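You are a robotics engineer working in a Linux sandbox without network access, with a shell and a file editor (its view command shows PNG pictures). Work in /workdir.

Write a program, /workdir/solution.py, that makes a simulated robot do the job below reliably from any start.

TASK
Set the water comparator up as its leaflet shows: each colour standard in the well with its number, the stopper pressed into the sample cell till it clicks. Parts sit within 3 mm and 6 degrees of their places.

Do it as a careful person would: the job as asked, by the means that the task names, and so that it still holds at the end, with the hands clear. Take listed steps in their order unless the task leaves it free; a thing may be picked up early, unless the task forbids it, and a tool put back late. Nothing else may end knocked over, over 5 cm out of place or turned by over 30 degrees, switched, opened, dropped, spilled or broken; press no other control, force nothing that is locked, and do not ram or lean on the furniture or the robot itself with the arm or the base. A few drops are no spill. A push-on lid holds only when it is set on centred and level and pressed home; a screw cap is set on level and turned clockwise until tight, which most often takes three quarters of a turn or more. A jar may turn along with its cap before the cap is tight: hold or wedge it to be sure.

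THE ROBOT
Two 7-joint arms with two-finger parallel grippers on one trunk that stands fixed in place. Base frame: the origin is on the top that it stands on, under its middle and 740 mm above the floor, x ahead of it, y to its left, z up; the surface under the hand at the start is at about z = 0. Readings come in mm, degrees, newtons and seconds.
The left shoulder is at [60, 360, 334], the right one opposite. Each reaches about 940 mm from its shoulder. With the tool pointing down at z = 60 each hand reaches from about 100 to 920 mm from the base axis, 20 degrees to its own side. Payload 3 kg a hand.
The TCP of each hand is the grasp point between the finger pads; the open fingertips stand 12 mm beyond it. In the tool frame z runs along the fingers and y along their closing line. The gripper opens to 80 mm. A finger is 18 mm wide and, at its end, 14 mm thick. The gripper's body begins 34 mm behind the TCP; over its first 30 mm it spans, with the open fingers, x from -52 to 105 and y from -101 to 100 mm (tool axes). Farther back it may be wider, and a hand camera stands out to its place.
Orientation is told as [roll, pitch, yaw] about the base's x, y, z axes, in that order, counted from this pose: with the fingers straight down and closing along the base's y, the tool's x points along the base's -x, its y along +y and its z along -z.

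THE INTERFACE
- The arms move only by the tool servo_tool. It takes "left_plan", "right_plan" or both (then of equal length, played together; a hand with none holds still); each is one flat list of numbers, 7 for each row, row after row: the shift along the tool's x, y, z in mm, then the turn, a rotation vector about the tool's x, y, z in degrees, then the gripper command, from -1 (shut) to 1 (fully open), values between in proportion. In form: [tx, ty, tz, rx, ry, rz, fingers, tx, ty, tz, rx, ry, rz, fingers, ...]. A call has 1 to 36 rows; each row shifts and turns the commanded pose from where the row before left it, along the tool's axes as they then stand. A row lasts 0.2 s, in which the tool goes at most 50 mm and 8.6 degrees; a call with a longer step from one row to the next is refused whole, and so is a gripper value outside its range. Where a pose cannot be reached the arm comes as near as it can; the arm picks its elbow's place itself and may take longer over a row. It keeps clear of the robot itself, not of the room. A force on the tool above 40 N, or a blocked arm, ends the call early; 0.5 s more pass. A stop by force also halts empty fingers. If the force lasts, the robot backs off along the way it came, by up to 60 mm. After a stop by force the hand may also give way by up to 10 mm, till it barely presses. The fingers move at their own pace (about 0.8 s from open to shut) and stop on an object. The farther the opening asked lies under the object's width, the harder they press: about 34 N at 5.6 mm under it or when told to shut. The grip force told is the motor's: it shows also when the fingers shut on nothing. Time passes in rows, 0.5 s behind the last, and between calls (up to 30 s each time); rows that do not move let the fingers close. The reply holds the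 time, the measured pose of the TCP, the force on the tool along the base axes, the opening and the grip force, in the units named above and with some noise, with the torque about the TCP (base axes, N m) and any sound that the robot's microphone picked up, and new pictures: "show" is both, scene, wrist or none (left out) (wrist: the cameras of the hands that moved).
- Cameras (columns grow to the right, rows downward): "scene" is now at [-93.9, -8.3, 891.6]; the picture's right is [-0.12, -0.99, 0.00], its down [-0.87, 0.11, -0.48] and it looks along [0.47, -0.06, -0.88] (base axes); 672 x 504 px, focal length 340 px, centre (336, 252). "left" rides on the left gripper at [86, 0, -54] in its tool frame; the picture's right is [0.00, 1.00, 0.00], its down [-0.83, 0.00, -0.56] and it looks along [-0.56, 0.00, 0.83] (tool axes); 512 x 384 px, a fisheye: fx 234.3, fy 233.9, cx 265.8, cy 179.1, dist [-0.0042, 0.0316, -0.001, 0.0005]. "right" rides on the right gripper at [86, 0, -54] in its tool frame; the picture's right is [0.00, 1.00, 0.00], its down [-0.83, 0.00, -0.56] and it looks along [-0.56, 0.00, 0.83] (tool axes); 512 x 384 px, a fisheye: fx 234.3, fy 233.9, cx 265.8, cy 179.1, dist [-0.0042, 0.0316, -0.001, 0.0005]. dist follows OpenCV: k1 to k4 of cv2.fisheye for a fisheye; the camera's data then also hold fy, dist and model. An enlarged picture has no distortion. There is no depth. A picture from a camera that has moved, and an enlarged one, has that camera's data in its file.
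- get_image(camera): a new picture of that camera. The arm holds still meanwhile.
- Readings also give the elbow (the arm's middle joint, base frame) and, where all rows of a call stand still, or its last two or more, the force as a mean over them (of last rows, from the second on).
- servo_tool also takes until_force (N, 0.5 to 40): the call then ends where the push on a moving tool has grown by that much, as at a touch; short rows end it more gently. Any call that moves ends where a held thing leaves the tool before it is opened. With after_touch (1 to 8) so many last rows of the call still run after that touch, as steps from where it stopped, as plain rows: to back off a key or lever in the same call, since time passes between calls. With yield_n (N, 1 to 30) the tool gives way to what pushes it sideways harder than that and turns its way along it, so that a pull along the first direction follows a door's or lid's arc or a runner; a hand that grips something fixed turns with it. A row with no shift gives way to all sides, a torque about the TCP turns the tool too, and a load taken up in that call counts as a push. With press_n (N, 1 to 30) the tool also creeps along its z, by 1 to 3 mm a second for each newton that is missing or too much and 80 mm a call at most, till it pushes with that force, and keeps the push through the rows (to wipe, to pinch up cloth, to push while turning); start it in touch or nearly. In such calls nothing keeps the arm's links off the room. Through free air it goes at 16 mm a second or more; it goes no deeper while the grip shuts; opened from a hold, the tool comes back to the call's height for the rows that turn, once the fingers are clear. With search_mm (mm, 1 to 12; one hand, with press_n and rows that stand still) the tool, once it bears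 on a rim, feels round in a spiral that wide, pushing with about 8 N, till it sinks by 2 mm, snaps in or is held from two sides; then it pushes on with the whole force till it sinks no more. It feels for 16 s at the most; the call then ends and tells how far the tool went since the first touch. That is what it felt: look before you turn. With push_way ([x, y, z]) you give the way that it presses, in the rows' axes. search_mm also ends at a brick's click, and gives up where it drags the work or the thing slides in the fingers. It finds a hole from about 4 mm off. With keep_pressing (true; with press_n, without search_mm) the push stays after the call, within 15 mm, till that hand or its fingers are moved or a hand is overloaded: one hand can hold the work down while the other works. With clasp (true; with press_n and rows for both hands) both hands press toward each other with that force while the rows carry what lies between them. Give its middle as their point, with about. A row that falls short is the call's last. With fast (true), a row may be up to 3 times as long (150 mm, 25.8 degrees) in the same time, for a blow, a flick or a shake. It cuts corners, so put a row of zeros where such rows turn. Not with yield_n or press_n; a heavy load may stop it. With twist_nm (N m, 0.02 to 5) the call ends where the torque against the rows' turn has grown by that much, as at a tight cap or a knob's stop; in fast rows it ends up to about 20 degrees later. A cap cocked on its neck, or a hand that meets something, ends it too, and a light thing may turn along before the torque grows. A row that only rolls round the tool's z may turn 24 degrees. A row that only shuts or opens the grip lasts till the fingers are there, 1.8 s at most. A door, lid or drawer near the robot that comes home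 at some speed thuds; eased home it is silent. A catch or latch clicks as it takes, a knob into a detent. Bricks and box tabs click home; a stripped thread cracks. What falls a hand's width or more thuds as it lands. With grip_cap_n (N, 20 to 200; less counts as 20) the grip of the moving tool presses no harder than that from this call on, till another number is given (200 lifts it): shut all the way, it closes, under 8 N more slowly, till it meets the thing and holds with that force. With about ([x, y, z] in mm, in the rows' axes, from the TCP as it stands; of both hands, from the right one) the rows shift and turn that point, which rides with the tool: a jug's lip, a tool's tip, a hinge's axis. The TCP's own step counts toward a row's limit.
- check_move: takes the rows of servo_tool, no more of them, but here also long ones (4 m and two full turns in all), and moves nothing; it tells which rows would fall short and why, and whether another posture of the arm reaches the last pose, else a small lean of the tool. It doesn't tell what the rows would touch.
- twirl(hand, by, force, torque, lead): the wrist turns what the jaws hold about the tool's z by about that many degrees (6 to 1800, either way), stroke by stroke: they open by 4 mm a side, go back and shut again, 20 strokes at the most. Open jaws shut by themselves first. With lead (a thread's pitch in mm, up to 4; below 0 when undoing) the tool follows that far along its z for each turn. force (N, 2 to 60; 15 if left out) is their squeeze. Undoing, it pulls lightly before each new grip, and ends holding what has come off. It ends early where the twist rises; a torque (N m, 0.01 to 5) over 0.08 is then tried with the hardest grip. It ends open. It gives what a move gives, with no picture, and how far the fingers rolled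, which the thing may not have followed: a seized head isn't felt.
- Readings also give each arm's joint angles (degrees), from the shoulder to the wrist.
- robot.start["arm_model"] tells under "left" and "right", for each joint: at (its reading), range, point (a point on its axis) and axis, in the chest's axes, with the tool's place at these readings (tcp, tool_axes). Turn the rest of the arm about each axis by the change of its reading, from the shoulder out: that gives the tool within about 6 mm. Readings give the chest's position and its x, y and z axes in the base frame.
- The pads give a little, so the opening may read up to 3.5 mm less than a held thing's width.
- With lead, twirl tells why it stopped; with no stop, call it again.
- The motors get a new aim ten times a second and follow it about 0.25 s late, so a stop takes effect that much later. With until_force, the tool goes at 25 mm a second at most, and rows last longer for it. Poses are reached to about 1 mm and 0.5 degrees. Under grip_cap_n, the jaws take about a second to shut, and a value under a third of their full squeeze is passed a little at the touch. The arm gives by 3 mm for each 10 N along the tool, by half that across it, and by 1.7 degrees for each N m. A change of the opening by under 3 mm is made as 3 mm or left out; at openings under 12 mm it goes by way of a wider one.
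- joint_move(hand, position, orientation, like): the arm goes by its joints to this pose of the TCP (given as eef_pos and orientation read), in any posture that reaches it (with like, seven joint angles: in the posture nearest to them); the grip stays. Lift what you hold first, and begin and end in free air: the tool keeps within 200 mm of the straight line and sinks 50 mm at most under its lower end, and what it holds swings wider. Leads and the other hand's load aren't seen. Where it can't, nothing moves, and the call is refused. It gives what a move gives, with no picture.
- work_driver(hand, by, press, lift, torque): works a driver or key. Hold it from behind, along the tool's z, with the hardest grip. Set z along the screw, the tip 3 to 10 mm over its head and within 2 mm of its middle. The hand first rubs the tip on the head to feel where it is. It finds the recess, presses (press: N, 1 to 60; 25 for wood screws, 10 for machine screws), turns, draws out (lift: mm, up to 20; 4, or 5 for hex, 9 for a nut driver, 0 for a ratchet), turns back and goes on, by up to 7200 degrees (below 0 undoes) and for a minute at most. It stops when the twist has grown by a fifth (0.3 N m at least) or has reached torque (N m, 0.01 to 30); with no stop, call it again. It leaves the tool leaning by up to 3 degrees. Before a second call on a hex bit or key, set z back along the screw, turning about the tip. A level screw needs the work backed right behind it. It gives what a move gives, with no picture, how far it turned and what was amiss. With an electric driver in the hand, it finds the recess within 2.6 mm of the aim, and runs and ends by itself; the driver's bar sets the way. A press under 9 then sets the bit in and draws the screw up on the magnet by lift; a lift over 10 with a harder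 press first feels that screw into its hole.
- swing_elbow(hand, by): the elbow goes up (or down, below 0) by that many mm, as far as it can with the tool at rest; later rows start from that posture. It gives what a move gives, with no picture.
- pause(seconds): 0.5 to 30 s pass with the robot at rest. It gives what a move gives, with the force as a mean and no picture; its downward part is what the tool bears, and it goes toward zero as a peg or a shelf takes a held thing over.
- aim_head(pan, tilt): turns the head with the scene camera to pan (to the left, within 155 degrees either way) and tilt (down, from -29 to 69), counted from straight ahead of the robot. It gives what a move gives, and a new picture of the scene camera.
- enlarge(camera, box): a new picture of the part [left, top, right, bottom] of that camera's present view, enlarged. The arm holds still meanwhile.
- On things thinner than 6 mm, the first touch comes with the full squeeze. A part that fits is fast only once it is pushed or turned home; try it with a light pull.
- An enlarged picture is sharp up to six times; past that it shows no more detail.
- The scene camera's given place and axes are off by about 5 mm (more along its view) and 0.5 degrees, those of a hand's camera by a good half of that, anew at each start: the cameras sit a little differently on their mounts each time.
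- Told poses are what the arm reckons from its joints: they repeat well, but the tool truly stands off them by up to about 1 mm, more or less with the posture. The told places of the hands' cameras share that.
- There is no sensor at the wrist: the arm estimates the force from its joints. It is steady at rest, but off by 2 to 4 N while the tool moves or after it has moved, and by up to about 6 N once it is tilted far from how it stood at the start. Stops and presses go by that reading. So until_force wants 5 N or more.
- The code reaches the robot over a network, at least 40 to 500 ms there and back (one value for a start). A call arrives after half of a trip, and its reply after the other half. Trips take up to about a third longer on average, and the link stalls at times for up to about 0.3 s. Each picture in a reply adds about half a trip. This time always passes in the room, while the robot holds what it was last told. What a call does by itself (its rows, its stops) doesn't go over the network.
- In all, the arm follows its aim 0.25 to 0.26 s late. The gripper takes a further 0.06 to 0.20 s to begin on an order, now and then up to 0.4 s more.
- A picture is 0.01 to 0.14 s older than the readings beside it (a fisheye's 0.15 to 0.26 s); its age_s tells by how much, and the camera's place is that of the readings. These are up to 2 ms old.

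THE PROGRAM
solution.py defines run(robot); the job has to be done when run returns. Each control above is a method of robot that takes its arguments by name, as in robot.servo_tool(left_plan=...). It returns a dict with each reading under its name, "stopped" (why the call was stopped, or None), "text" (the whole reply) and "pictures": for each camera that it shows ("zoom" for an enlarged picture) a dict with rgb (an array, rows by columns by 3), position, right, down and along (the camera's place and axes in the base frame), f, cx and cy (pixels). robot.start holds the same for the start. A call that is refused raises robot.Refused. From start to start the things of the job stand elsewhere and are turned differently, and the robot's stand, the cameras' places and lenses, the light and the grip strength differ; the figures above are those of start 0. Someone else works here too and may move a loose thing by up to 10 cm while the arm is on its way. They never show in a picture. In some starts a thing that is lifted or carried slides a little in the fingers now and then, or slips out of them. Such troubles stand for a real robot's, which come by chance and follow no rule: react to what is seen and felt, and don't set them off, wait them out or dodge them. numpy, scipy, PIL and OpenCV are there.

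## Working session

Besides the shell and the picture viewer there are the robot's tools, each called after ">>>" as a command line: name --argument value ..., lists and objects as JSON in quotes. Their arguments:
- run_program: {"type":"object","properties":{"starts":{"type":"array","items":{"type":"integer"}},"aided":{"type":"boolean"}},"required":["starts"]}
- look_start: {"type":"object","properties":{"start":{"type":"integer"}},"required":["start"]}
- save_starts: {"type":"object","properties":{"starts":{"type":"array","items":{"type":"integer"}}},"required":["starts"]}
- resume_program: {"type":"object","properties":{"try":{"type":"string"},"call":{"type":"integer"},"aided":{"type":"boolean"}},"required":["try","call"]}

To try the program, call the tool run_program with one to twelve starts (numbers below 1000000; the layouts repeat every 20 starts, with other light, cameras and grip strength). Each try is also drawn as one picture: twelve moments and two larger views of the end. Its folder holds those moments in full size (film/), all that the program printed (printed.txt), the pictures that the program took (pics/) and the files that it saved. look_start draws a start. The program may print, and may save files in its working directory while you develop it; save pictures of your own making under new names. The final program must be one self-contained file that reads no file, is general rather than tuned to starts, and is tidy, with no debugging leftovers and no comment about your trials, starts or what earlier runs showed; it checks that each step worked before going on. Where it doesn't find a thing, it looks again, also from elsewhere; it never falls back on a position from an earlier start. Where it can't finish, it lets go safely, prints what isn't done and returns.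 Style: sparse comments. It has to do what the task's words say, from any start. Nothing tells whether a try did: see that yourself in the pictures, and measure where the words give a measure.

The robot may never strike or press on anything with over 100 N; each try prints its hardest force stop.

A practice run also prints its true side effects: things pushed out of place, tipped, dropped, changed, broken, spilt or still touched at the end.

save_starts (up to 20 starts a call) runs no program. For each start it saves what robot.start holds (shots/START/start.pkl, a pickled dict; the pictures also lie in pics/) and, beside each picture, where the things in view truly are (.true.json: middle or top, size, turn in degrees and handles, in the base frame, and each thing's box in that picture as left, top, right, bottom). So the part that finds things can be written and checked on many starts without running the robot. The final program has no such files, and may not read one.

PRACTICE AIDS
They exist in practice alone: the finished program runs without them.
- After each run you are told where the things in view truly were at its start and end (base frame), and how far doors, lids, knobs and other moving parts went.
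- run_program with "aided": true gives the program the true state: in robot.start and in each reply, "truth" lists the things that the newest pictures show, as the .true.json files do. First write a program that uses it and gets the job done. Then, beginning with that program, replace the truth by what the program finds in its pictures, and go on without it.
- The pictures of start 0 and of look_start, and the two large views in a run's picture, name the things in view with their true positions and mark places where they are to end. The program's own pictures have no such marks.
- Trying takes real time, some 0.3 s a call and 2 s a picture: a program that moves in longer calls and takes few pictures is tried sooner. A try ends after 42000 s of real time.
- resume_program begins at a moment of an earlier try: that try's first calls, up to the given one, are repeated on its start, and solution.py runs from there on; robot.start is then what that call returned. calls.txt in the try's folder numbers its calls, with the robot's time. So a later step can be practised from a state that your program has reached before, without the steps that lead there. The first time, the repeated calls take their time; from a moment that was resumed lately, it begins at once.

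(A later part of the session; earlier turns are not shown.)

View /workdir/pics/a.png

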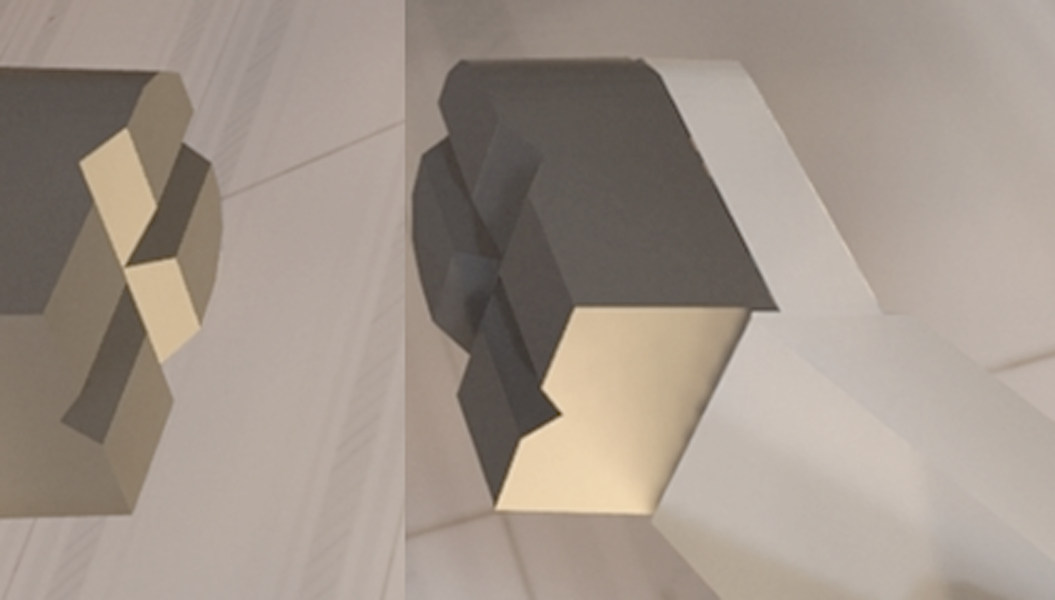

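```bash
cd /workdir; ls -la . dev runs; wc -l dev/*.py
```

```text
.:
total 64
drwxr-xr-x  7 agent agent  4096 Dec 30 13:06 .
drwxr-xr-x 22 root  root   4096 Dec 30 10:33 ..
drwxr-xr-x  2 agent agent  4096 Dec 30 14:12 dev
drwxr-xr-x  2 agent agent  4096 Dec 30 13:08 pics
drwxr-xr-x 18 agent agent  4096 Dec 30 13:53 runs
drwxr-xr-x 22 agent agent  4096 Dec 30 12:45 shots
-rw-r--r--  1 agent agent 28021 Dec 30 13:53 solution.py
drwxr-xr-x  3 agent agent  4096 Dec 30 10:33 start0

dev:
total 88
drwxr-xr-x 2 agent agent  4096 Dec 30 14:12 .
drwxr-xr-x 7 agent agent  4096 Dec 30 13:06 ..
-rw-r--r-- 1 agent agent  7178 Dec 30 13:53 aided.py
-rw-r--r-- 1 agent agent   952 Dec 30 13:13 cam.py
-rw-r--r-- 1 agent agent  1357 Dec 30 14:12 data.py
-rw-r--r-- 1 agent agent  1338 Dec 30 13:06 e1.py
-rw-r--r-- 1 agent agent  1218 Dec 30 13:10 e2.py
-rw-r--r-- 1 agent agent  2921 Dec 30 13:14 e3.py
-rw-r--r-- 1 agent agent  2229 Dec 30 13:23 lib0.py
-rw-r--r-- 1 agent agent   504 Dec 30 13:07 mont.py
-rw-r--r-- 1 agent agent 13600 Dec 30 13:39 p1_core.py
-rw-r--r-- 1 agent agent  5549 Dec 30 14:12 p2a_view.py
-rw-r--r-- 1 agent agent  6097 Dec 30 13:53 p3_plan.py
-rw-r--r-- 1 agent agent   490 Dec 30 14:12 t1.py
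-rw-r--r-- 1 agent agent  1006 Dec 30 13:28 test_plan.py
-rw-r--r-- 1 agent agent  1146 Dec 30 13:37 truth.py

runs:
total 72
drwxr-xr-x 18 agent agent 4096 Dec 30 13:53 .
drwxr-xr-x  7 agent agent 4096 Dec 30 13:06 ..
drwxr-xr-x  4 agent agent 4096 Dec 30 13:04 002_start0
drwxr-xr-x  3 agent agent 4096 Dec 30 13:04 003_start13
drwxr-xr-x  4 agent agent 4096 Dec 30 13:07 004_start0
drwxr-xr-x  4 agent agent 4096 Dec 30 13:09 005_start0
drwxr-xr-x  4 agent agent 4096 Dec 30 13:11 006_start0
drwxr-xr-x  4 agent agent 4096 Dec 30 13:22 007_start0
drwxr-xr-x  4 agent agent 4096 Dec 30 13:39 008_start1
drwxr-xr-x  4 agent agent 4096 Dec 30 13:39 008_start3
drwxr-xr-x  4 agent agent 4096 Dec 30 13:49 009_start1
drwxr-xr-x  4 agent agent 4096 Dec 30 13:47 009_start3
drwxr-xr-x  4 agent agent 4096 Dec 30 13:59 010_start10
drwxr-xr-x  4 agent agent 4096 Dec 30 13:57 010_start16
drwxr-xr-x  4 agent agent 4096 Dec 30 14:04 010_start2
drwxr-xr-x  4 agent agent 4096 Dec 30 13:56 010_start4
drwxr-xr-x  4 agent agent 4096 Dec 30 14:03 010_start5
drwxr-xr-x  4 agent agent 4096 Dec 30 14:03 010_start6
  113 dev/aided.py
   22 dev/cam.py
   21 dev/data.py
   25 dev/e1.py
   23 dev/e2.py
   67 dev/e3.py
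   39 dev/lib0.py
   13 dev/mont.py
  350 dev/p1_core.py
  124 dev/p2a_view.py
  126 dev/p3_plan.py
    9 dev/t1.py
   17 dev/test_plan.py
   27 dev/truth.py
  976 total
```

```bash
cd /workdir; cat dev/p1_core.py
```

```text
"""Sets up the water comparator in the leaflet's order: cell, stopper, six standards, screen."""
from dataclasses import dataclass
from functools import lru_cache

import cv2
import numpy as np
from scipy.spatial.transform import Rotation

norm = np.linalg.norm
inv = np.linalg.inv
UP = np.array([0.0, 0.0, 1.0])
DOWN = np.diag([-1.0, 1.0, -1.0])

BOARD_TOP, RACK_TOP, BLOCK_TOP = 12.0, 36.0, 52.0
WELL_DEPTH = 28.0
SLOT_X, SLOT_DEPTH = 40.0, 28.0


class Trouble(Exception):
    """A step did not work out."""


@dataclass(frozen=True)
class Part:
    """A part's frame lies in the middle of its foot, with z along its height.

    seat is that point in the block's frame (mouth of the sample well, x to the slot).
    """
    name: str
    radius: float
    height: float
    grip_height: float
    seat: tuple
    hue: float = None
    length: float = 0.0


CELL = Part('sample cell', 12.0, 62.0, 53.0, (0, 0, -WELL_DEPTH))
STOPPER = Part('stopper', 12.0, 19.0, 20.5, (0, 0, 26.0), hue=0)
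STANDARDS = tuple(
    Part(f'{colour} standard', 8.0, 74.0, 68.0, (0, y, -WELL_DEPTH), hue)
    for colour, y, hue in (('orange', 116, 23), ('yellow', 79, 52), ('green', 42, 115),
                           ('teal', -42, 178), ('blue', -79, 225), ('purple', -116, 272)))
SCREEN = Part('opal screen', 2.0, 70.0, 67.0, (SLOT_X, 0, -SLOT_DEPTH), length=200.0)
PARTS = (CELL, STOPPER, *STANDARDS, SCREEN)


# ---------------------------------------------------------------- geometry

def unit(v):
    return v / (norm(v, axis=-1, keepdims=True) + 1e-12)


def wrap(degrees):
    return (degrees + 180) % 360 - 180


def turn(yaw=0.0, pitch=0.0, roll=0.0):
    return Rotation.from_euler('xyz', [roll, pitch, yaw], degrees=True).as_matrix()


def frame(place=(0, 0, 0), axes=np.eye(3)):
    pose = np.eye(4)
    pose[:3, :3], pose[:3, 3] = axes, place
    return pose


def tool_frame(place, yaw=0.0, pitch=0.0, roll=0.0):
    return frame(place, turn(yaw, pitch, roll) @ DOWN)


def axis_frame(foot, axis, side):
    side = unit(side - axis * (side @ axis))
    return frame(foot, np.column_stack([np.cross(side, axis), side, axis]))


def shifted(pose, by):
    return frame(pose[:3, 3] + by, pose[:3, :3])


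def carried(pose, points):
    return np.asarray(points, float) @ pose[:3, :3].T + pose[:3, 3]


def heading(pose):
    return np.degrees(np.arctan2(-pose[0, 1], pose[1, 1]))


def lean(pose):
    return np.degrees(np.arccos(np.clip(pose[2, 2], -1, 1)))


def angle_between(a, b):
    return np.degrees(Rotation.from_matrix(a[:3, :3].T @ b[:3, :3]).magnitude())


def middle(part, pose):
    return carried(pose, (0, 0, part.height / 2))


def box_skin(low, high, step):
    spans = [np.linspace(a, b, int(np.ceil((b - a) / step)) + 1) for a, b in zip(low, high)]
    points = np.stack(np.meshgrid(*spans), -1).reshape(-1, 3)
    return points[(np.isclose(points, low) | np.isclose(points, high)).any(1)]


@lru_cache(None)
def hand_skin(opening):
    """Points on the hand, in the tool's frame."""
    w = opening / 2
    shank = box_skin((-10, w + 6, -34), (10, w + 14, -5), 4)
    shank[:, 1] += np.interp(shank[:, 2], (-23, -5), (13, 0))
    finger = np.vstack([box_skin((-9, w, -6), (9, w + 14, 12), 4), shank])
    body = [((-15, -98, -44), (15, 98, -34), 7), ((-22, -102, -70), (22, 102, -44), 9),
            ((-30, -102, -112), (30, 102, -70), 14), ((-52, -17, -82), (-28, 17, -44), 7),
            ((72, -15, -82), (108, 15, -46), 7), ((25, -8, -105), (75, 8, -68), 9),
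            ((-46, -60, -180), (46, 60, -112), 18), ((-60, -60, -280), (60, 60, -180), 24)]
    return np.vstack([finger, finger * (1, -1, 1)] + [box_skin(*b) for b in body])


@lru_cache(None)
def part_skin(part):
    if part.length:
        half = part.length / 2
        return box_skin((-half, -part.radius, 0), (half, part.radius, part.height), 7)
    a, z = np.meshgrid(np.linspace(0, 2 * np.pi, 13)[1:], np.linspace(0, part.height, 11))
    return np.stack([part.radius * np.cos(a), part.radius * np.sin(a), z], -1).reshape(-1, 3)


def box(pose, low, high):
    back, mid, half = inv(pose), np.add(low, high) / 2, np.subtract(high, low) / 2

    def distance(points):
        d = np.abs(carried(back, points) - mid) - half
        return norm(np.maximum(d, 0), axis=1) + np.minimum(d.max(1), 0)
    return distance


def rod(pose, radius, height):
    back = inv(pose)

    def distance(points):
        p = carried(back, points)
        side = np.hypot(p[:, 0], p[:, 1]) - radius
        end = np.abs(p[:, 2] - height / 2) - height / 2
        return np.hypot(np.maximum(side, 0), np.maximum(end, 0)) + np.minimum(np.maximum(side, end), 0)
    return distance


def solid(part, pose):
    if part.length:
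        half = part.length / 2
        return box(pose, (-half, -part.radius, 0), (half, part.radius, part.height))
    return rod(pose, part.radius, part.height)


def clearance(points, solids):
    return min(float(distance(points).min()) for distance in solids)


class Bench:
    """Where things were last seen. The board's frame lies in the middle of its underside."""

    def __init__(self):
        self.board = self.block = self.leaflet = None
        self.parts = {}

    def seat(self, part):
        return self.block @ frame(part.seat, turn(90 if part.length else 0))

    def ground(self):
        return [lambda points: points[:, 2], box(self.board, (-130, -350, 0), (130, 350, BOARD_TOP))]

    def fixtures(self):
        solids = [box(self.block, (-34, -137, -40), (54, 137, 0)),
                  box(self.board, (-75, 175, 0), (40, 319, RACK_TOP)),
                  box(self.leaflet, (0, -215, 0), (150, 215, 308))]
        return solids + [box(self.board, (84, y - 12, 0), (106, y + 12, 28)) for y in (-140, -260)]

    def obstacles(self, but=()):
        return self.fixtures() + [solid(p, pose) for p, pose in self.parts.items() if p not in but]

    def floor(self, points):
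        """The height of whatever carries a thing at these places."""
        points = np.atleast_2d(points)
        height = np.zeros(len(points))
        for pose, low, high, top in ((self.board, (-130, -350), (130, 350), BOARD_TOP),
                                     (self.board, (-75, 175), (40, 319), RACK_TOP),
                                     (self.block, (-32, -135), (52, 135), BLOCK_TOP)):
            p = carried(inv(pose), points)[:, :2]
            height[((p > low) & (p < high)).all(1)] = top
        return height


# ---------------------------------------------------------------- arms

class Link:
    """The robot's controls, with the newest readings."""

    def __init__(self, robot):
        self.robot, self.now = robot, robot.start

    def __call__(self, control, **arguments):
        reply = getattr(self.robot, control)(**arguments)
        if 'left_eef_pos' in reply:
            self.now = reply
        return reply


class Arm:
    def __init__(self, link, side):
        self.link, self.side = link, side
        self.sign = 1 if side == 'left' else -1
        start = link.robot.start
        model = start['arm_model'][side]
        chest = frame(start['chest position'], np.array(start['chest axes']).T)
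        self.zero = np.radians(model['at'])
        self.limits = np.array(model['range'])
        self.pivots = carried(chest, model['point'])
        self.axes = unit(np.array(model['axis']) @ chest[:3, :3].T)
        self.home = chest @ frame(model['tcp'], Rotation.from_matrix(np.array(model['tool_axes']).T).as_matrix())
        self.shoulder = self.pivots[0]
        self.fingers = 1.0
        self.load = None

    def read(self, name):
        return self.link.now[f'{self.side}_{name}']

    @property
    def pose(self):
        roll, pitch, yaw = self.read('orientation')
        return tool_frame(self.read('eef_pos'), yaw, pitch, roll)

    @property
    def opening(self):
        return self.read('grip_width')

    def bearing(self, place):
        d = np.asarray(place) - self.shoulder
        return np.degrees(np.arctan2(d[..., 1], d[..., 0]))

    def angles(self, pose):
        """Yaw, pitch and roll, with the yaw unwrapped into the last joint's range."""
        roll, pitch, yaw = Rotation.from_matrix(pose[:3, :3] @ DOWN).as_euler('xyz', degrees=True)
        mid = self.bearing(pose[:3, 3] - 200 * pose[:3, 2]) - 45 * self.sign
        return np.array([mid + wrap(yaw - mid), pitch, roll])

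    def chain(self, q):
        rot, off = np.tile(np.eye(3), (len(q), 1, 1)), np.zeros((len(q), 3))
        pivots, axes = [], []
        for pivot, axis, angle in zip(self.pivots, self.axes, (q - self.zero).T):
            pivots.append(rot @ pivot + off)
            axes.append(rot @ axis)
            rot = rot @ Rotation.from_rotvec(np.outer(angle, axis)).as_matrix()
            off = pivots[-1] - rot @ pivot
        return rot @ self.home[:3, 3] + off, rot @ self.home[:3, :3], np.stack(pivots, 1), np.stack(axes, 1)

    def postures(self, poses):
        """Elbow-up joint angles for these tool poses, whether they reach, and the joints' places."""
        poses = np.asarray(poses)
        bearing = self.bearing(poses[:, :3, 3] - 200 * poses[:, :3, 2])
        yaw = np.array([self.angles(pose)[0] for pose in poses])
        q = np.tile([0.0, 0, 0, 120, 0, 60, 0], (len(poses), 1))
        q[:, 0], q[:, 6] = -self.sign * bearing, self.sign * (yaw - bearing)
        q, free = np.radians(q), [0, 1, 3, 4, 5, 6]
        for _ in range(25):
            place, rot, pivots, axes = self.chain(q)
            twist = Rotation.from_matrix(poses[:, :3, :3] @ rot.transpose(0, 2, 1)).as_rotvec()
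            miss = np.hstack([(poses[:, :3, 3] - place) / 300, twist])
            rates = np.concatenate([np.cross(axes, place[:, None] - pivots) / 300, axes], 2)[:, free]
            step = np.linalg.solve(rates @ rates.transpose(0, 2, 1) + 0.002 * np.eye(6), rates @ miss[..., None])
            q[:, free] += np.clip(step[..., 0], -0.4, 0.4)
        return np.degrees(q), norm(miss, axis=1) < 0.005, pivots

    def strain(self, poses, room):
        """0 for tool poses that the arm takes easily, more near its limits, inf beyond them."""
        q, reached, pivots = self.postures(poses)
        spare = np.minimum(q - self.limits[:, 0], self.limits[:, 1] - q)
        spare[:, 3] = np.minimum(spare[:, 3], q[:, 3] - 34)
        spare[:, 4] = 130 - np.abs(q[:, 4])
        cost = (np.maximum(0, 1 - spare / 22) ** 2).sum(1) * 8
        gap = np.min([distance(pivots[:, 4]) for distance in room], 0)
        return np.where(reached & (spare.min(1) > 5) & (gap > 85), cost, np.inf)

    def body(self):
        foot = frame((*self.shoulder[:2], 0))
        return [rod(foot, 85, 200), rod(shifted(foot, 200 * UP), 125, 220)]

    def skin(self):
        points = hand_skin(round(max(self.opening, 40 * (self.fingers + 1))))
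        if self.load is None:
            return points
        part, hold = self.load
        return np.vstack([points, carried(hold, part_skin(part))])

    def line(self, start, end, step, swing=7.0):
        """Poses from start to end, eased at both ends and bowed away from the shoulder."""
        a, b = self.angles(start), self.angles(end)
        p, q = start[:3, 3], end[:3, 3]
        t = np.linspace(0, 1, 50)[:, None]
        places, angles = p + t * (q - p), a + t * (b - a)
        out = (places - self.shoulder) * (1, 1, 0)
        reach = norm(out, axis=1, keepdims=True)
        places += unit(out) * np.maximum(0, np.minimum(380, reach[0] + t * (reach[-1] - reach[0])) - reach)
        effort = np.maximum(norm(np.diff(places, axis=0), axis=1) / step, norm(b - a) / 49 / swing)
        effort = np.concatenate([[0], np.cumsum(effort)])
        if effort[-1] < 1:
            return [end]
        pace = np.cumsum([0.4] + [1] * int(np.ceil(effort[-1])) + [0.4])
        marks = pace / pace[-1] * effort[-1]
        samples = np.column_stack([np.interp(marks, effort, c) for c in np.hstack([places, angles]).T])
        return [tool_frame(s[:3], *s[3:]) for s in samples]

    def rows(self, poses):
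        rows, last = [], self.pose
        for pose in poses:
            step = inv(last) @ pose
            spin = Rotation.from_matrix(step[:3, :3]).as_rotvec(degrees=True)
            rows += [float(v) for v in (*step[:3, 3], *spin, self.fingers)]
            last = pose
        return rows

    def play(self, poses, **options):
        """Runs through the poses; the reply is that of the last call made."""
        show = options.pop('show', 'none')
        while True:
            batch, poses = poses[:36], poses[36:]
            reply = self.link('servo_tool', **{f'{self.side}_plan': self.rows(batch)},
                              show='none' if poses else show, **options)
            if reply['stopped']:
                return reply
            if norm(self.pose[:3, 3] - batch[-1][:3, 3]) > 10 or angle_between(self.pose, batch[-1]) > 4:
                raise Trouble(f'the {self.side} arm fell short')
            if not poses:
                return reply

    def move(self, *ends, step=35.0, rest=0, **options):
        poses, last = [], self.pose
        for end in ends:
            poses += self.line(last, end, step)
            last = end
        return self.play(poses + [last] * rest, **options)

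    def grip(self, opening):
        self.fingers = opening / 40 - 1
        return self.play([self.pose])

    def reaches(self, *ends):
        rows = self.rows([pose for a, b in zip((self.pose, *ends), ends) for pose in self.line(a, b, 400, 60)[1:] or [b]])
        return 'fall short' not in self.link('check_move', **{f'{self.side}_plan': rows[:36 * 7]})['text']
```

```bash
cd /workdir; cat dev/p3_plan.py dev/p2a_view.py
```

```text
# ---------------------------------------------------------------- planning

@dataclass
class Plan:
    arm: Arm
    pick: np.ndarray
    opening: float
    hold: np.ndarray
    target: np.ndarray


def grasps(part, pose):
    """Ways to take a part: (cost, tool pose, the part's frame turned to the jaws)."""
    axis, foot = pose[:3, 2], pose[:3, 3]
    standing = abs(axis[2]) > 0.95
    if part.length:
        yaws, pitches = heading(pose) + np.array([0, 180]), (0,)
    elif standing:
        yaws, pitches = np.arange(-180, 180, 15), (0, -12, 12, -25, 25, 35, 45)
    else:
        yaws = np.degrees(np.arctan2(axis[1], axis[0])) + np.array([0, 180])
        pitches = (0, -10, -20, -27, 10, 20, 30, 37, 44)
    height = part.grip_height if axis[2] > 0.95 else part.height - (5.5 if part is STOPPER else 12)
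    for yaw in yaws:
        turned = axis_frame(foot, axis, turn(yaw)[:, 1])
        for pitch in pitches:
            yield (pitch / 20) ** 2 + 0.6 * (pitch != 0), tool_frame(foot + height * axis, yaw, pitch), turned


def spun(pose, degrees):
    return frame(pose[:3, 3], turn(degrees) @ pose[:3, :3])


class Planner:
    def __init__(self, arms, bench):
        self.arms, self.bench = arms, bench

    def robot_solids(self):
        return [s for arm in self.arms for s in arm.body()] + [rod(frame(), 90, 120), rod(frame(), 45, 900)]

    def room(self):
        return self.bench.ground() + self.bench.fixtures()

    def free(self, part, pose, opening, margin):
        """Whether the hand can come straight down to this pose."""
        skin = carried(pose, hand_skin(round(opening)))
        solids = self.bench.obstacles(but=(part,)) + self.robot_solids()
        return all(clearance(skin + rise * UP, solids) > margin for rise in (0, 15, 35, 60))

    def lowered(self, part, pose, opening):
        """The pose, raised so that the hand stays off what the part lies on; None if the pads miss it then."""
        skin = carried(pose, hand_skin(round(opening)))
        below = self.bench.floor(skin)
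        below[below > pose[2, 3]] = BOARD_TOP
        rise = max(0.0, 1.5 + (below - skin[:, 2]).max())
        return shifted(pose, rise * UP) if rise < 9.5 else None

    def options(self, part, pose, targets, arms):
        ways = list(grasps(part, pose))
        racked = part in STANDARDS and lean(pose) < 15
        found = []
        for arm in arms:
            picks = [shifted(pick, rise * UP) for _, pick, _ in ways for rise in (0, 90)]
            strain = arm.strain(picks, self.room()).reshape(-1, 2).max(1)
            pairs, cache = [], {}
            for index, (cost, pick, turned) in enumerate(ways):
                if not np.isfinite(strain[index]):
                    continue
                hold = inv(pick) @ turned
                for number, target in enumerate(targets):
                    place = target @ inv(hold)
                    twist = abs(wrap(heading(place) - heading(pick)))
                    if place[2, 2] > -0.15 or (part.length and twist > 90):
                        continue
                    key = number, tuple(np.round(hold[:3, 2], 2))
                    cache.setdefault(key, place)
                    extra = (place[2, 2] + 1) * 3 + twist / (2 if racked else 120)
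                    if not part.length:
                        extra += (wrap(heading(place) - heading(self.bench.block)) / 45) ** 2
                    pairs.append((cost + strain[index] + extra, key, index, number))
            if pairs:
                places = [shifted(place, rise * UP) for place in cache.values() for rise in (0, 80)]
                strain = dict(zip(cache, arm.strain(places, self.room()).reshape(-1, 2).max(1)))
                found += [(cost + strain[key], arm, index, number) for cost, key, index, number in pairs]
        return ways, sorted((f for f in found if np.isfinite(f[0])), key=lambda f: f[0])

    def plan(self, part, pose, targets, arms=None):
        """The easiest way to take the part and bring it to one of the targets, or None."""
        ways, options = self.options(part, pose, targets, arms or self.arms)
        width = 2 * part.radius
        for slack, margin in ((18, 6.0), (12, 3.0), (7, 1.0)):
            picks, places = {}, {}
            for cost, arm, index, number in options:
                if slack > 7 and cost > options[0][0] + 8:
                    break
                _, pick, turned = ways[index]
                if index not in picks:
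                    pick = self.lowered(part, pick, width + slack)
                    picks[index] = pick if pick is not None and self.free(part, pick, width + slack, margin) else None
                if picks[index] is None:
                    continue
                hold = inv(picks[index]) @ turned
                key = number, tuple(np.round(hold[:3, 2:], 1).ravel())
                if key not in places:
                    places[key] = self.fits(part, targets[number] @ inv(hold))
                if places[key]:
                    return Plan(arm, picks[index], width + slack, hold, targets[number])
        return None

    def fits(self, part, place):
        skin = carried(place, hand_skin(round(2 * part.radius + 7)))
        solids = self.bench.obstacles(but=(part, CELL) if part is STOPPER else (part,)) + self.robot_solids()
        return clearance(skin, solids) > 2 and clearance(skin, self.bench.ground()) > 1

    def route(self, arm, goal):
        """Up, across as low as is safe, and down."""
        start, skin = arm.pose, arm.skin()[::2]
        held = (arm.load[0],) if arm.load else ()
        solids = self.bench.obstacles(but=held) + self.bench.ground()
        for level in np.arange(min(start[2, 3], goal[2, 3]), 330, 10):
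            ends = [shifted(pose, max(0, level - pose[2, 3]) * UP) for pose in (start, goal)]
            if all(clearance(carried(pose, skin), solids) > 12 for pose in [ends[0]] + arm.line(*ends, 15, 10)):
                return [pose for pose, end in zip(ends, (start, goal)) if pose[2, 3] > end[2, 3] + 0.5] + [goal]
        raise Trouble('no clear way for the hand')


# ---------------------------------------------------------------- pictures

class View:
    """A picture with its camera. fix corrects the told camera pose, in the camera's own frame."""

    def __init__(self, picture, fix=np.eye(4)):
        self.rgb = picture['rgb']
        axes = np.column_stack([picture[k] for k in ('right', 'down', 'along')])
        self.told = frame(picture['position'], Rotation.from_matrix(axes).as_matrix())
        self.pose = self.told @ fix
        self.focal = np.array([picture['f'], picture.get('fy', picture['f'])])
        self.centre = np.array([picture['cx'], picture['cy']]) - 0.5
        self.dist = picture.get('dist')
        self.size = np.array(self.rgb.shape[1::-1])
        self.layers = {}

    @property
    def eye(self):
        return self.pose[:3, 3]

    def bend(self, angle):
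        return angle * np.polyval([*self.dist[::-1], 1], angle * angle)

    def pixels(self, points):
        p = (points - self.eye) @ self.pose[:3, :3]
        if self.dist is None:
            flat = p[..., :2] / np.maximum(p[..., 2:], 1e-3)
        else:
            off = norm(p[..., :2], axis=-1, keepdims=True) + 1e-9
            flat = p[..., :2] / off * self.bend(np.minimum(np.arctan2(off, p[..., 2:]), 1.5))
        return flat * self.focal + self.centre

    def rays(self, pixels):
        flat = (np.asarray(pixels, float) - self.centre) / self.focal
        if self.dist is not None:
            off, angles = norm(flat, axis=-1, keepdims=True) + 1e-9, np.linspace(0, 1.5, 300)
            flat = flat / off * np.tan(np.interp(off, self.bend(angles), angles))
        return unit(np.concatenate([flat, np.ones_like(flat[..., :1])], -1)) @ self.pose[:3, :3].T

    def on_level(self, pixels, height):
        rays = self.rays(pixels)
        return self.eye + rays * (height - self.eye[2]) / np.minimum(rays[..., 2:], -0.05)

    def shows(self, points, border=3):
        uv = self.pixels(points)
        return ((uv > border) & (uv < self.size - 1 - border)).all(-1)

    def scale(self, place):
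        """Pixels to the millimetre at a place."""
        return self.focal[0] / norm(place - self.eye)

    def layer(self, key, make):
        if key not in self.layers:
            self.layers[key] = make()
        return self.layers[key]

    def sample(self, image, uv):
        flat = np.clip(uv, -9, 4000).astype(np.float32).reshape(-1, uv.shape[-2], 2)
        parts = [cv2.remap(image, flat[i:i + 30000], None, cv2.INTER_LINEAR) for i in range(0, len(flat), 30000)]
        return np.concatenate(parts).reshape(uv.shape[:-1] + image.shape[2:])

    def slopes(self, blur):
        def make():
            soft = cv2.GaussianBlur(self.rgb.astype(np.float32), (0, 0), blur)
            gain = 2.5 * np.hypot(blur, 1.0) / 32
            du, dv = (cv2.Scharr(soft, -1, *order) * gain for order in ((1, 0), (0, 1)))
            return np.dstack([(du * du).mean(2), (du * dv).mean(2), (dv * dv).mean(2)])
        return self.layer(('slopes', blur), make)

    def edges(self, points, tangents, blur, contrast=15.0):
        """How well the picture shows an edge along the tangent at each point, from -1 to 1."""
        uv = self.pixels(points)
        u, v = np.moveaxis(unit(self.pixels(points + 0.3 * tangents) - uv), -1, 0)
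        uu, mixed, vv = np.moveaxis(self.sample(self.slopes(blur), uv), -1, 0)
        along = np.maximum(u * u * uu + 2 * u * v * mixed + v * v * vv, 0)
        step = np.sqrt(np.maximum(uu + vv - along, 0)) - np.sqrt(along)
        return step / (np.abs(step) + contrast)

    def hsv(self):
        return self.layer('hsv', lambda: cv2.cvtColor(
            cv2.GaussianBlur(self.rgb.astype(np.float32), (0, 0), 0.8), cv2.COLOR_RGB2HSV))


def climb(score, spread, blurs, rounds=7, count=160):
    """Finds the offsets that score best, by sampling ever closer round the best ones so far."""
    random = np.random.default_rng(0)
    spread = np.asarray(spread, float)
    mean, shape = np.zeros(len(spread)), np.eye(len(spread))
    for blur in blurs:
        for _ in range(rounds):
            tries = mean + random.standard_normal((count, len(spread))) @ np.linalg.cholesky(shape).T
            tries[0] = mean
            best = tries[np.argsort(-score(tries * spread, blur))[:count // 6]]
            steps = best - mean
            shape = 0.25 * shape + 0.75 * steps.T @ steps / len(best) + 1e-9 * np.eye(len(spread))
            mean = best.mean(0)
        shape *= 2.5
    return mean * spread, float(score(mean[None] * spread, blurs[-1])[0])


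def nudged(pose, offsets, pivot=(0, 0, 0)):
    """The pose shifted and turned about pivot, in its own axes, by each row of six offsets."""
    steps = np.tile(np.eye(4), (len(offsets), 1, 1))
    steps[:, :3, :3] = Rotation.from_rotvec(offsets[:, 3:], degrees=True).as_matrix()
    steps[:, :3, 3] = offsets[:, :3] + pivot - steps[:, :3, :3] @ np.asarray(pivot, float)
    return pose @ steps


def strokes(lines, step):
    """Points and tangents along straight lines."""
    points, tangents = [], []
    for a, b in np.asarray(lines, float):
        count = max(2, int(norm(b - a) / step))
        points.append(a + np.outer((np.arange(count) + 0.5) / count, b - a))
        tangents.append(np.tile(unit(b - a), (count, 1)))
    return np.vstack(points), np.vstack(tangents)


def placed(poses, points, tangents):
    """Points and tangents, given in a thing's frame, for each of its poses."""
    axes = poses[:, :3, :3].transpose(0, 2, 1)
    return points @ axes + poses[:, None, :3, 3], tangents @ axes
```

```bash
cd /workdir; cat dev/truth.py dev/aided.py dev/data.py dev/test_plan.py
```

```text
def true_pose(part, t):
    c = np.array(t['centre'], float)
    if part.length:
        R = turn(t['yaw'], 0, t['tilt'])
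    else:
        R = turn(t['yaw'], 0, t['tilt'])
    return frame(c - R[:, 2] * part.height / 2, R)


def from_truth(bench, things):
    T = {t['name'].replace(' colour', '').replace('cell stopper', 'stopper'): t for t in things}
    if 'blue parts board' in T:
        t = T['blue parts board']; bench.board = frame((*t['centre'][:2], 0), turn(t['yaw'] + 90))
    elif bench.board is None:
        bench.board = frame(np.array(T['opal screen']['centre']) * (1, 1, 0) - (95, -200, 0))
    if 'comparator block' in T:
        t = T['comparator block']; bench.block = frame((*t['centre'][:2], 52), turn(t['yaw'] + 90)) @ frame((-10, 0, 0))
    elif bench.block is None:
        bench.block = bench.board @ frame((-43, 0, 52))
    if 'comparator leaflet' in T:
        t = T['comparator leaflet']; bench.leaflet = frame((*t['centre'][:2], 0), turn(t['yaw'] + 90)) @ frame((-97, 0, 0), turn(0, 29))
    for part in PARTS:
        if part.name in T:
            bench.parts[part] = true_pose(part, T[part.name])
    return T


import pickle, sys


def project(p, P):
    d = np.asarray(P, float) - p['position']
    x, y, z = d @ p['right'], d @ p['down'], d @ p['along']
    if 'dist' in p:
        r = np.hypot(x, y) + 1e-9; t = np.arctan2(r, z); k = p['dist']; t2 = t * t
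        s = t * (1 + t2 * (k[0] + t2 * (k[1] + t2 * (k[2] + t2 * k[3])))) / r
        return np.stack([p['cx'] + p['f'] * x * s, p['cy'] + p['fy'] * y * s], -1)
    return np.stack([p['cx'] + p['f'] * x / z, p['cy'] + p['f'] * y / z], -1)


def run(robot):
    sys.stdout = open('log.txt', 'w')
    link = Link(robot); arms = [Arm(link, h) for h in ('left', 'right')]; bench = Bench()
    planner = Planner(arms, bench); truth = {}; records = []
    truth.update(from_truth(bench, robot.start['truth']))

    def rec(o, tag, part=None, **more):
        old = {p: T.copy() for p, T in bench.parts.items()}; oldb = bench.block.copy()
        truth.update(from_truth(bench, o.get('truth', [])))
        if norm(oldb - bench.block) > 2: print('   !! block moved', oldb[:3, 3], bench.block[:3, 3])
        for p, T in bench.parts.items():
            if p in old and (p is not part or tag in ('hover', 'grasp')) and not (p is CELL and part is STOPPER) and norm(T[:3, 3] - old[p][:3, 3]) > 3:
                print('   !! moved', p.name, tag, old[p][:3, 3].round(), T[:3, 3].round(), 't', link.now['t'])
        for cam, p in o['pictures'].items():
            q = {k: v for k, v in p.items() if k != 'rgb'}; q['png'] = cv2.imencode('.png', p['rgb'])[1]
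            records.append(dict(tag=tag, cam=cam, pic=q, part=part and part.name, truth=dict(truth), now={k: v for k, v in link.now.items() if k.startswith(('left_', 'right_'))}, **more))
        return o

    def zoom(cam, p, pts, tag, part=None, pad=8):
        uv = project(p, pts); lo, hi = uv.min(0) - pad, uv.max(0) + pad
        H, W = p['rgb'].shape[:2]
        b = [int(max(0, lo[0])), int(max(0, lo[1])), int(min(W, hi[0])), int(min(H, hi[1]))]
        try: return rec(link('enlarge', camera=cam, box=b), tag, part, of=cam, box=b)
        except robot.Refused as e: print('refused', b, e)

    def say(arm, o, what):
        ex = [l[:70] for l in o['text'].split('\n') if 'joints allow' not in l and not l.startswith(('t:', 'left_', 'right_', 'chest', 'head pan'))]
        if ex or what in ('hover', 'insert', 'press'): print(' ', what, o['t'], arm.read('eef_pos'), 'F', arm.read('contact_force'), 'w', arm.opening, np.round(arm.read('joint angles')).astype(int) if what == 'hover' else '', ex or '')
        return o

    def park(arm):
        goal = tool_frame((330, 680 * arm.sign, 330), 30 * arm.sign)
        if norm(arm.pose[:3, 3] - goal[:3, 3]) > 20:
            arm.fingers = 1.0
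            arm.move(shifted(arm.pose, max(0, 200 - arm.pose[2, 3]) * UP), goal, step=45)

    def survey(tag):
        for arm in arms: park(arm)
        o = rec(link('get_image', camera='scene'), tag)
        for y in (-330, 0, 330):
            zoom('scene', o['pictures']['scene'], carried(bench.board, [(x, y + d, z) for x in (-200, 130) for d in (-190, 190) for z in (0, 70)]), tag, pad=0)

    try:
        survey('survey')
        for arm in arms:
            o = rec(link('get_image', camera=arm.side), 'fingers')
            for s in (-1, 1):
                zoom(arm.side, o['pictures'][arm.side], carried(arm.pose, box_skin((-9, 47 * s - 12, -20), (9, 47 * s + 12, 12), 30)), 'fingers')
        for part in PARTS:
            for attempt in range(3):
                if lean(bench.parts[part]) > 10: print(part.name, 'is down', truth[part.name]); break
                plan = planner.plan(part, bench.parts[part], [spun(bench.seat(part), a) for a in ((0, 180) if part.length else range(-180, 180, 15))])
                if plan is None: print('no plan', part.name); break
                arm = plan.arm; before = bench.parts[part].copy()
                print(part.name, arm.side, arm.angles(plan.pick).round())
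                park(arms[arm.sign > 0])
                arm.fingers = plan.opening / 40 - 1
                o = rec(say(arm, arm.move(*planner.route(arm, shifted(plan.pick, 45 * UP)), rest=2, show='wrist'), 'hover'), 'hover', part)
                if norm(before[:3, 3] - bench.parts[part][:3, 3]) > 3: continue
                zoom(arm.side, o['pictures'][arm.side], carried(before, part_skin(part)), 'hover', part, 20)
                if norm(before[:3, 3] - bench.parts[part][:3, 3]) > 3: continue
                o = rec(say(arm, arm.move(plan.pick, step=10, rest=1, until_force=8, show='wrist'), 'down'), 'grasp', part)
                if norm(before[:3, 3] - bench.parts[part][:3, 3]) > 3:
                    arm.move(shifted(arm.pose, 60 * UP)); continue
                arm.grip(0); arm.load = (part, plan.hold)
                place = plan.target @ inv(plan.hold)
                drop = 9 if part is STOPPER else WELL_DEPTH
                o = say(arm, arm.move(shifted(arm.pose, 35 * UP), step=10), 'lift')
                if not o['stopped']:
                    o = rec(say(arm, arm.move(*planner.route(arm, shifted(place, (drop + 20) * UP)), step=25, rest=2, show='wrist'), 'carry'), 'over', part)
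                if not o['stopped']:
                    o = rec(say(arm, arm.move(shifted(place, (drop + 6) * UP), step=10, rest=2, show='wrist'), 'near'), 'near', part)
                if o['stopped'] or arm.opening < part.radius:
                    arm.load = None; link('pause', seconds=2); survey('lost'); print('   LOST', truth[part.name]); continue
                t = truth[part.name]; want = middle(part, arm.pose @ plan.hold)
                print('   in hand off', (t['centre'] - want).round(1), 'tilt', t['tilt'])
                if part is SCREEN:
                    o = rec(link('get_image', camera='scene'), 'near', part)
                    zoom('scene', o['pictures']['scene'], carried(bench.block, box_skin((-34, -137, 0), (54, 137, 80), 300)), 'near', part, 2)
                else:
                    zoom(arm.side, o['pictures'][arm.side], np.vstack([carried(arm.pose @ plan.hold, part_skin(part)), carried(bench.seat(part), [(0, 0, 28 if part is not STOPPER else -10)])]), 'near', part, 15)
                for i in range(2):
                    if norm((arm.pose - place)[:2, 3]) > 0.3: arm.move(shifted(place, (drop + 2) * UP), rest=1)
                if part is STOPPER:
                    o = say(arm, arm.move(shifted(place, -12 * UP), step=1, until_force=30), 'insert')
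                else:
                    o = say(arm, arm.move(shifted(place, -4 * UP), step=4, until_force=14), 'insert')
                print('   short by', (arm.pose - place)[:3, 3].round(1))
                arm.grip(2 * part.radius + 7); arm.load = None
                o = rec(say(arm, arm.move(shifted(arm.pose, 45 * UP), step=15, rest=2, show='wrist'), 'off'), 'after', part)
                t = truth[part.name]; print('   ->', t['centre'], t['yaw'], t['tilt'], (t['centre'] - middle(part, bench.seat(part))).round(1))
                break
        survey('end')
    except Trouble as e:
        print('TROUBLE', e, link.now['text'])
    finally:
        pickle.dump(records, open('records.pkl', 'wb'))
        sys.stdout.flush()
import pickle, glob, json, time, sys
for _f in ('p1_core','p2a_view','p2b_see','p3_plan','truth'):
    try: exec(open(f'/workdir/dev/{_f}.py').read())
    except FileNotFoundError: pass
def records(run):
    R = pickle.load(open(f'/workdir/runs/{run}/records.pkl', 'rb'))
    for r in R: r['pic']['rgb'] = cv2.imdecode(r['pic'].pop('png'), 1); r['side'] = r.get('of', r['cam'])
    return R
def tool_of(r, side=None):
    side = side or r['side']; a = r['now'][side + '_orientation']
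    return tool_frame(r['now'][side + '_eef_pos'], a[2], a[1], a[0])
RUNS = sorted(d.split('/')[-2] for d in glob.glob('/workdir/runs/*/records.pkl') if d.split('/')[-2][:3] in ('009', '010'))
def draw(view, pts, im=None, col=(0, 255, 0), k=1):
    if im is None: im = cv2.resize(view.rgb, None, fx=k, fy=k, interpolation=cv2.INTER_CUBIC)
    for u, v in (view.pixels(np.asarray(pts, float).reshape(-1, 3)) + 0.5) * k - 0.5:
        if abs(u) < 9000 and abs(v) < 9000: cv2.circle(im, (int(round(u * 8)), int(round(v * 8))), 8, col, -1, cv2.LINE_AA, 3)
    return im
def sheet(ims, cols=3, w=448, out='/workdir/pics/a.png'):
    ims = [cv2.resize(i, (w, w * 3 // 4), interpolation=cv2.INTER_AREA) for i in ims]
    ims += [np.zeros_like(ims[0])] * (-len(ims) % cols)
    cv2.imwrite(out, np.vstack([np.hstack(ims[i:i + cols]) for i in range(0, len(ims), cols)])[..., ::-1])
import json,pickle,time,sys
exec(open('dev/p1_core.py').read()+open('dev/p3_plan.py').read()+open('dev/truth.py').read())
class R: pass
for s in map(int,sys.argv[1:]):
    r=R(); r.start=pickle.load(open(f'shots/{s}/start.pkl','rb'))
    T=[t for c in ['scene','left','right'] for t in json.load(open(f'shots/{s}/pics/000_{c}.true.json'))['things']]
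    link=Link(r); arms=[Arm(link,h) for h in ('left','right')]; b=Bench(); from_truth(b,T); P=Planner(arms,b)
    out=[]; t0=time.time()
    for part in PARTS:
        tg=[spun(b.seat(part),a) for a in ((0,180) if part.length else range(-180,180,15))]
        p=P.plan(part,b.parts[part],tg)
        if p is None: out.append(part.name[:3]+' NONE')
        else:
            a=p.arm.angles(p.pick); c=p.arm.angles(p.target@inv(p.hold))
            out.append(f"{part.name[:3]} {p.arm.side[0]} {a[0]:.0f}/{a[1]:.0f}>{c[0]:.0f}/{c[1]:.0f} w{p.opening-2*part.radius:.0f}")
        b.parts[part]=b.seat(part)
    print(s,'|'.join(out),f'{time.time()-t0:.0f}s')
```

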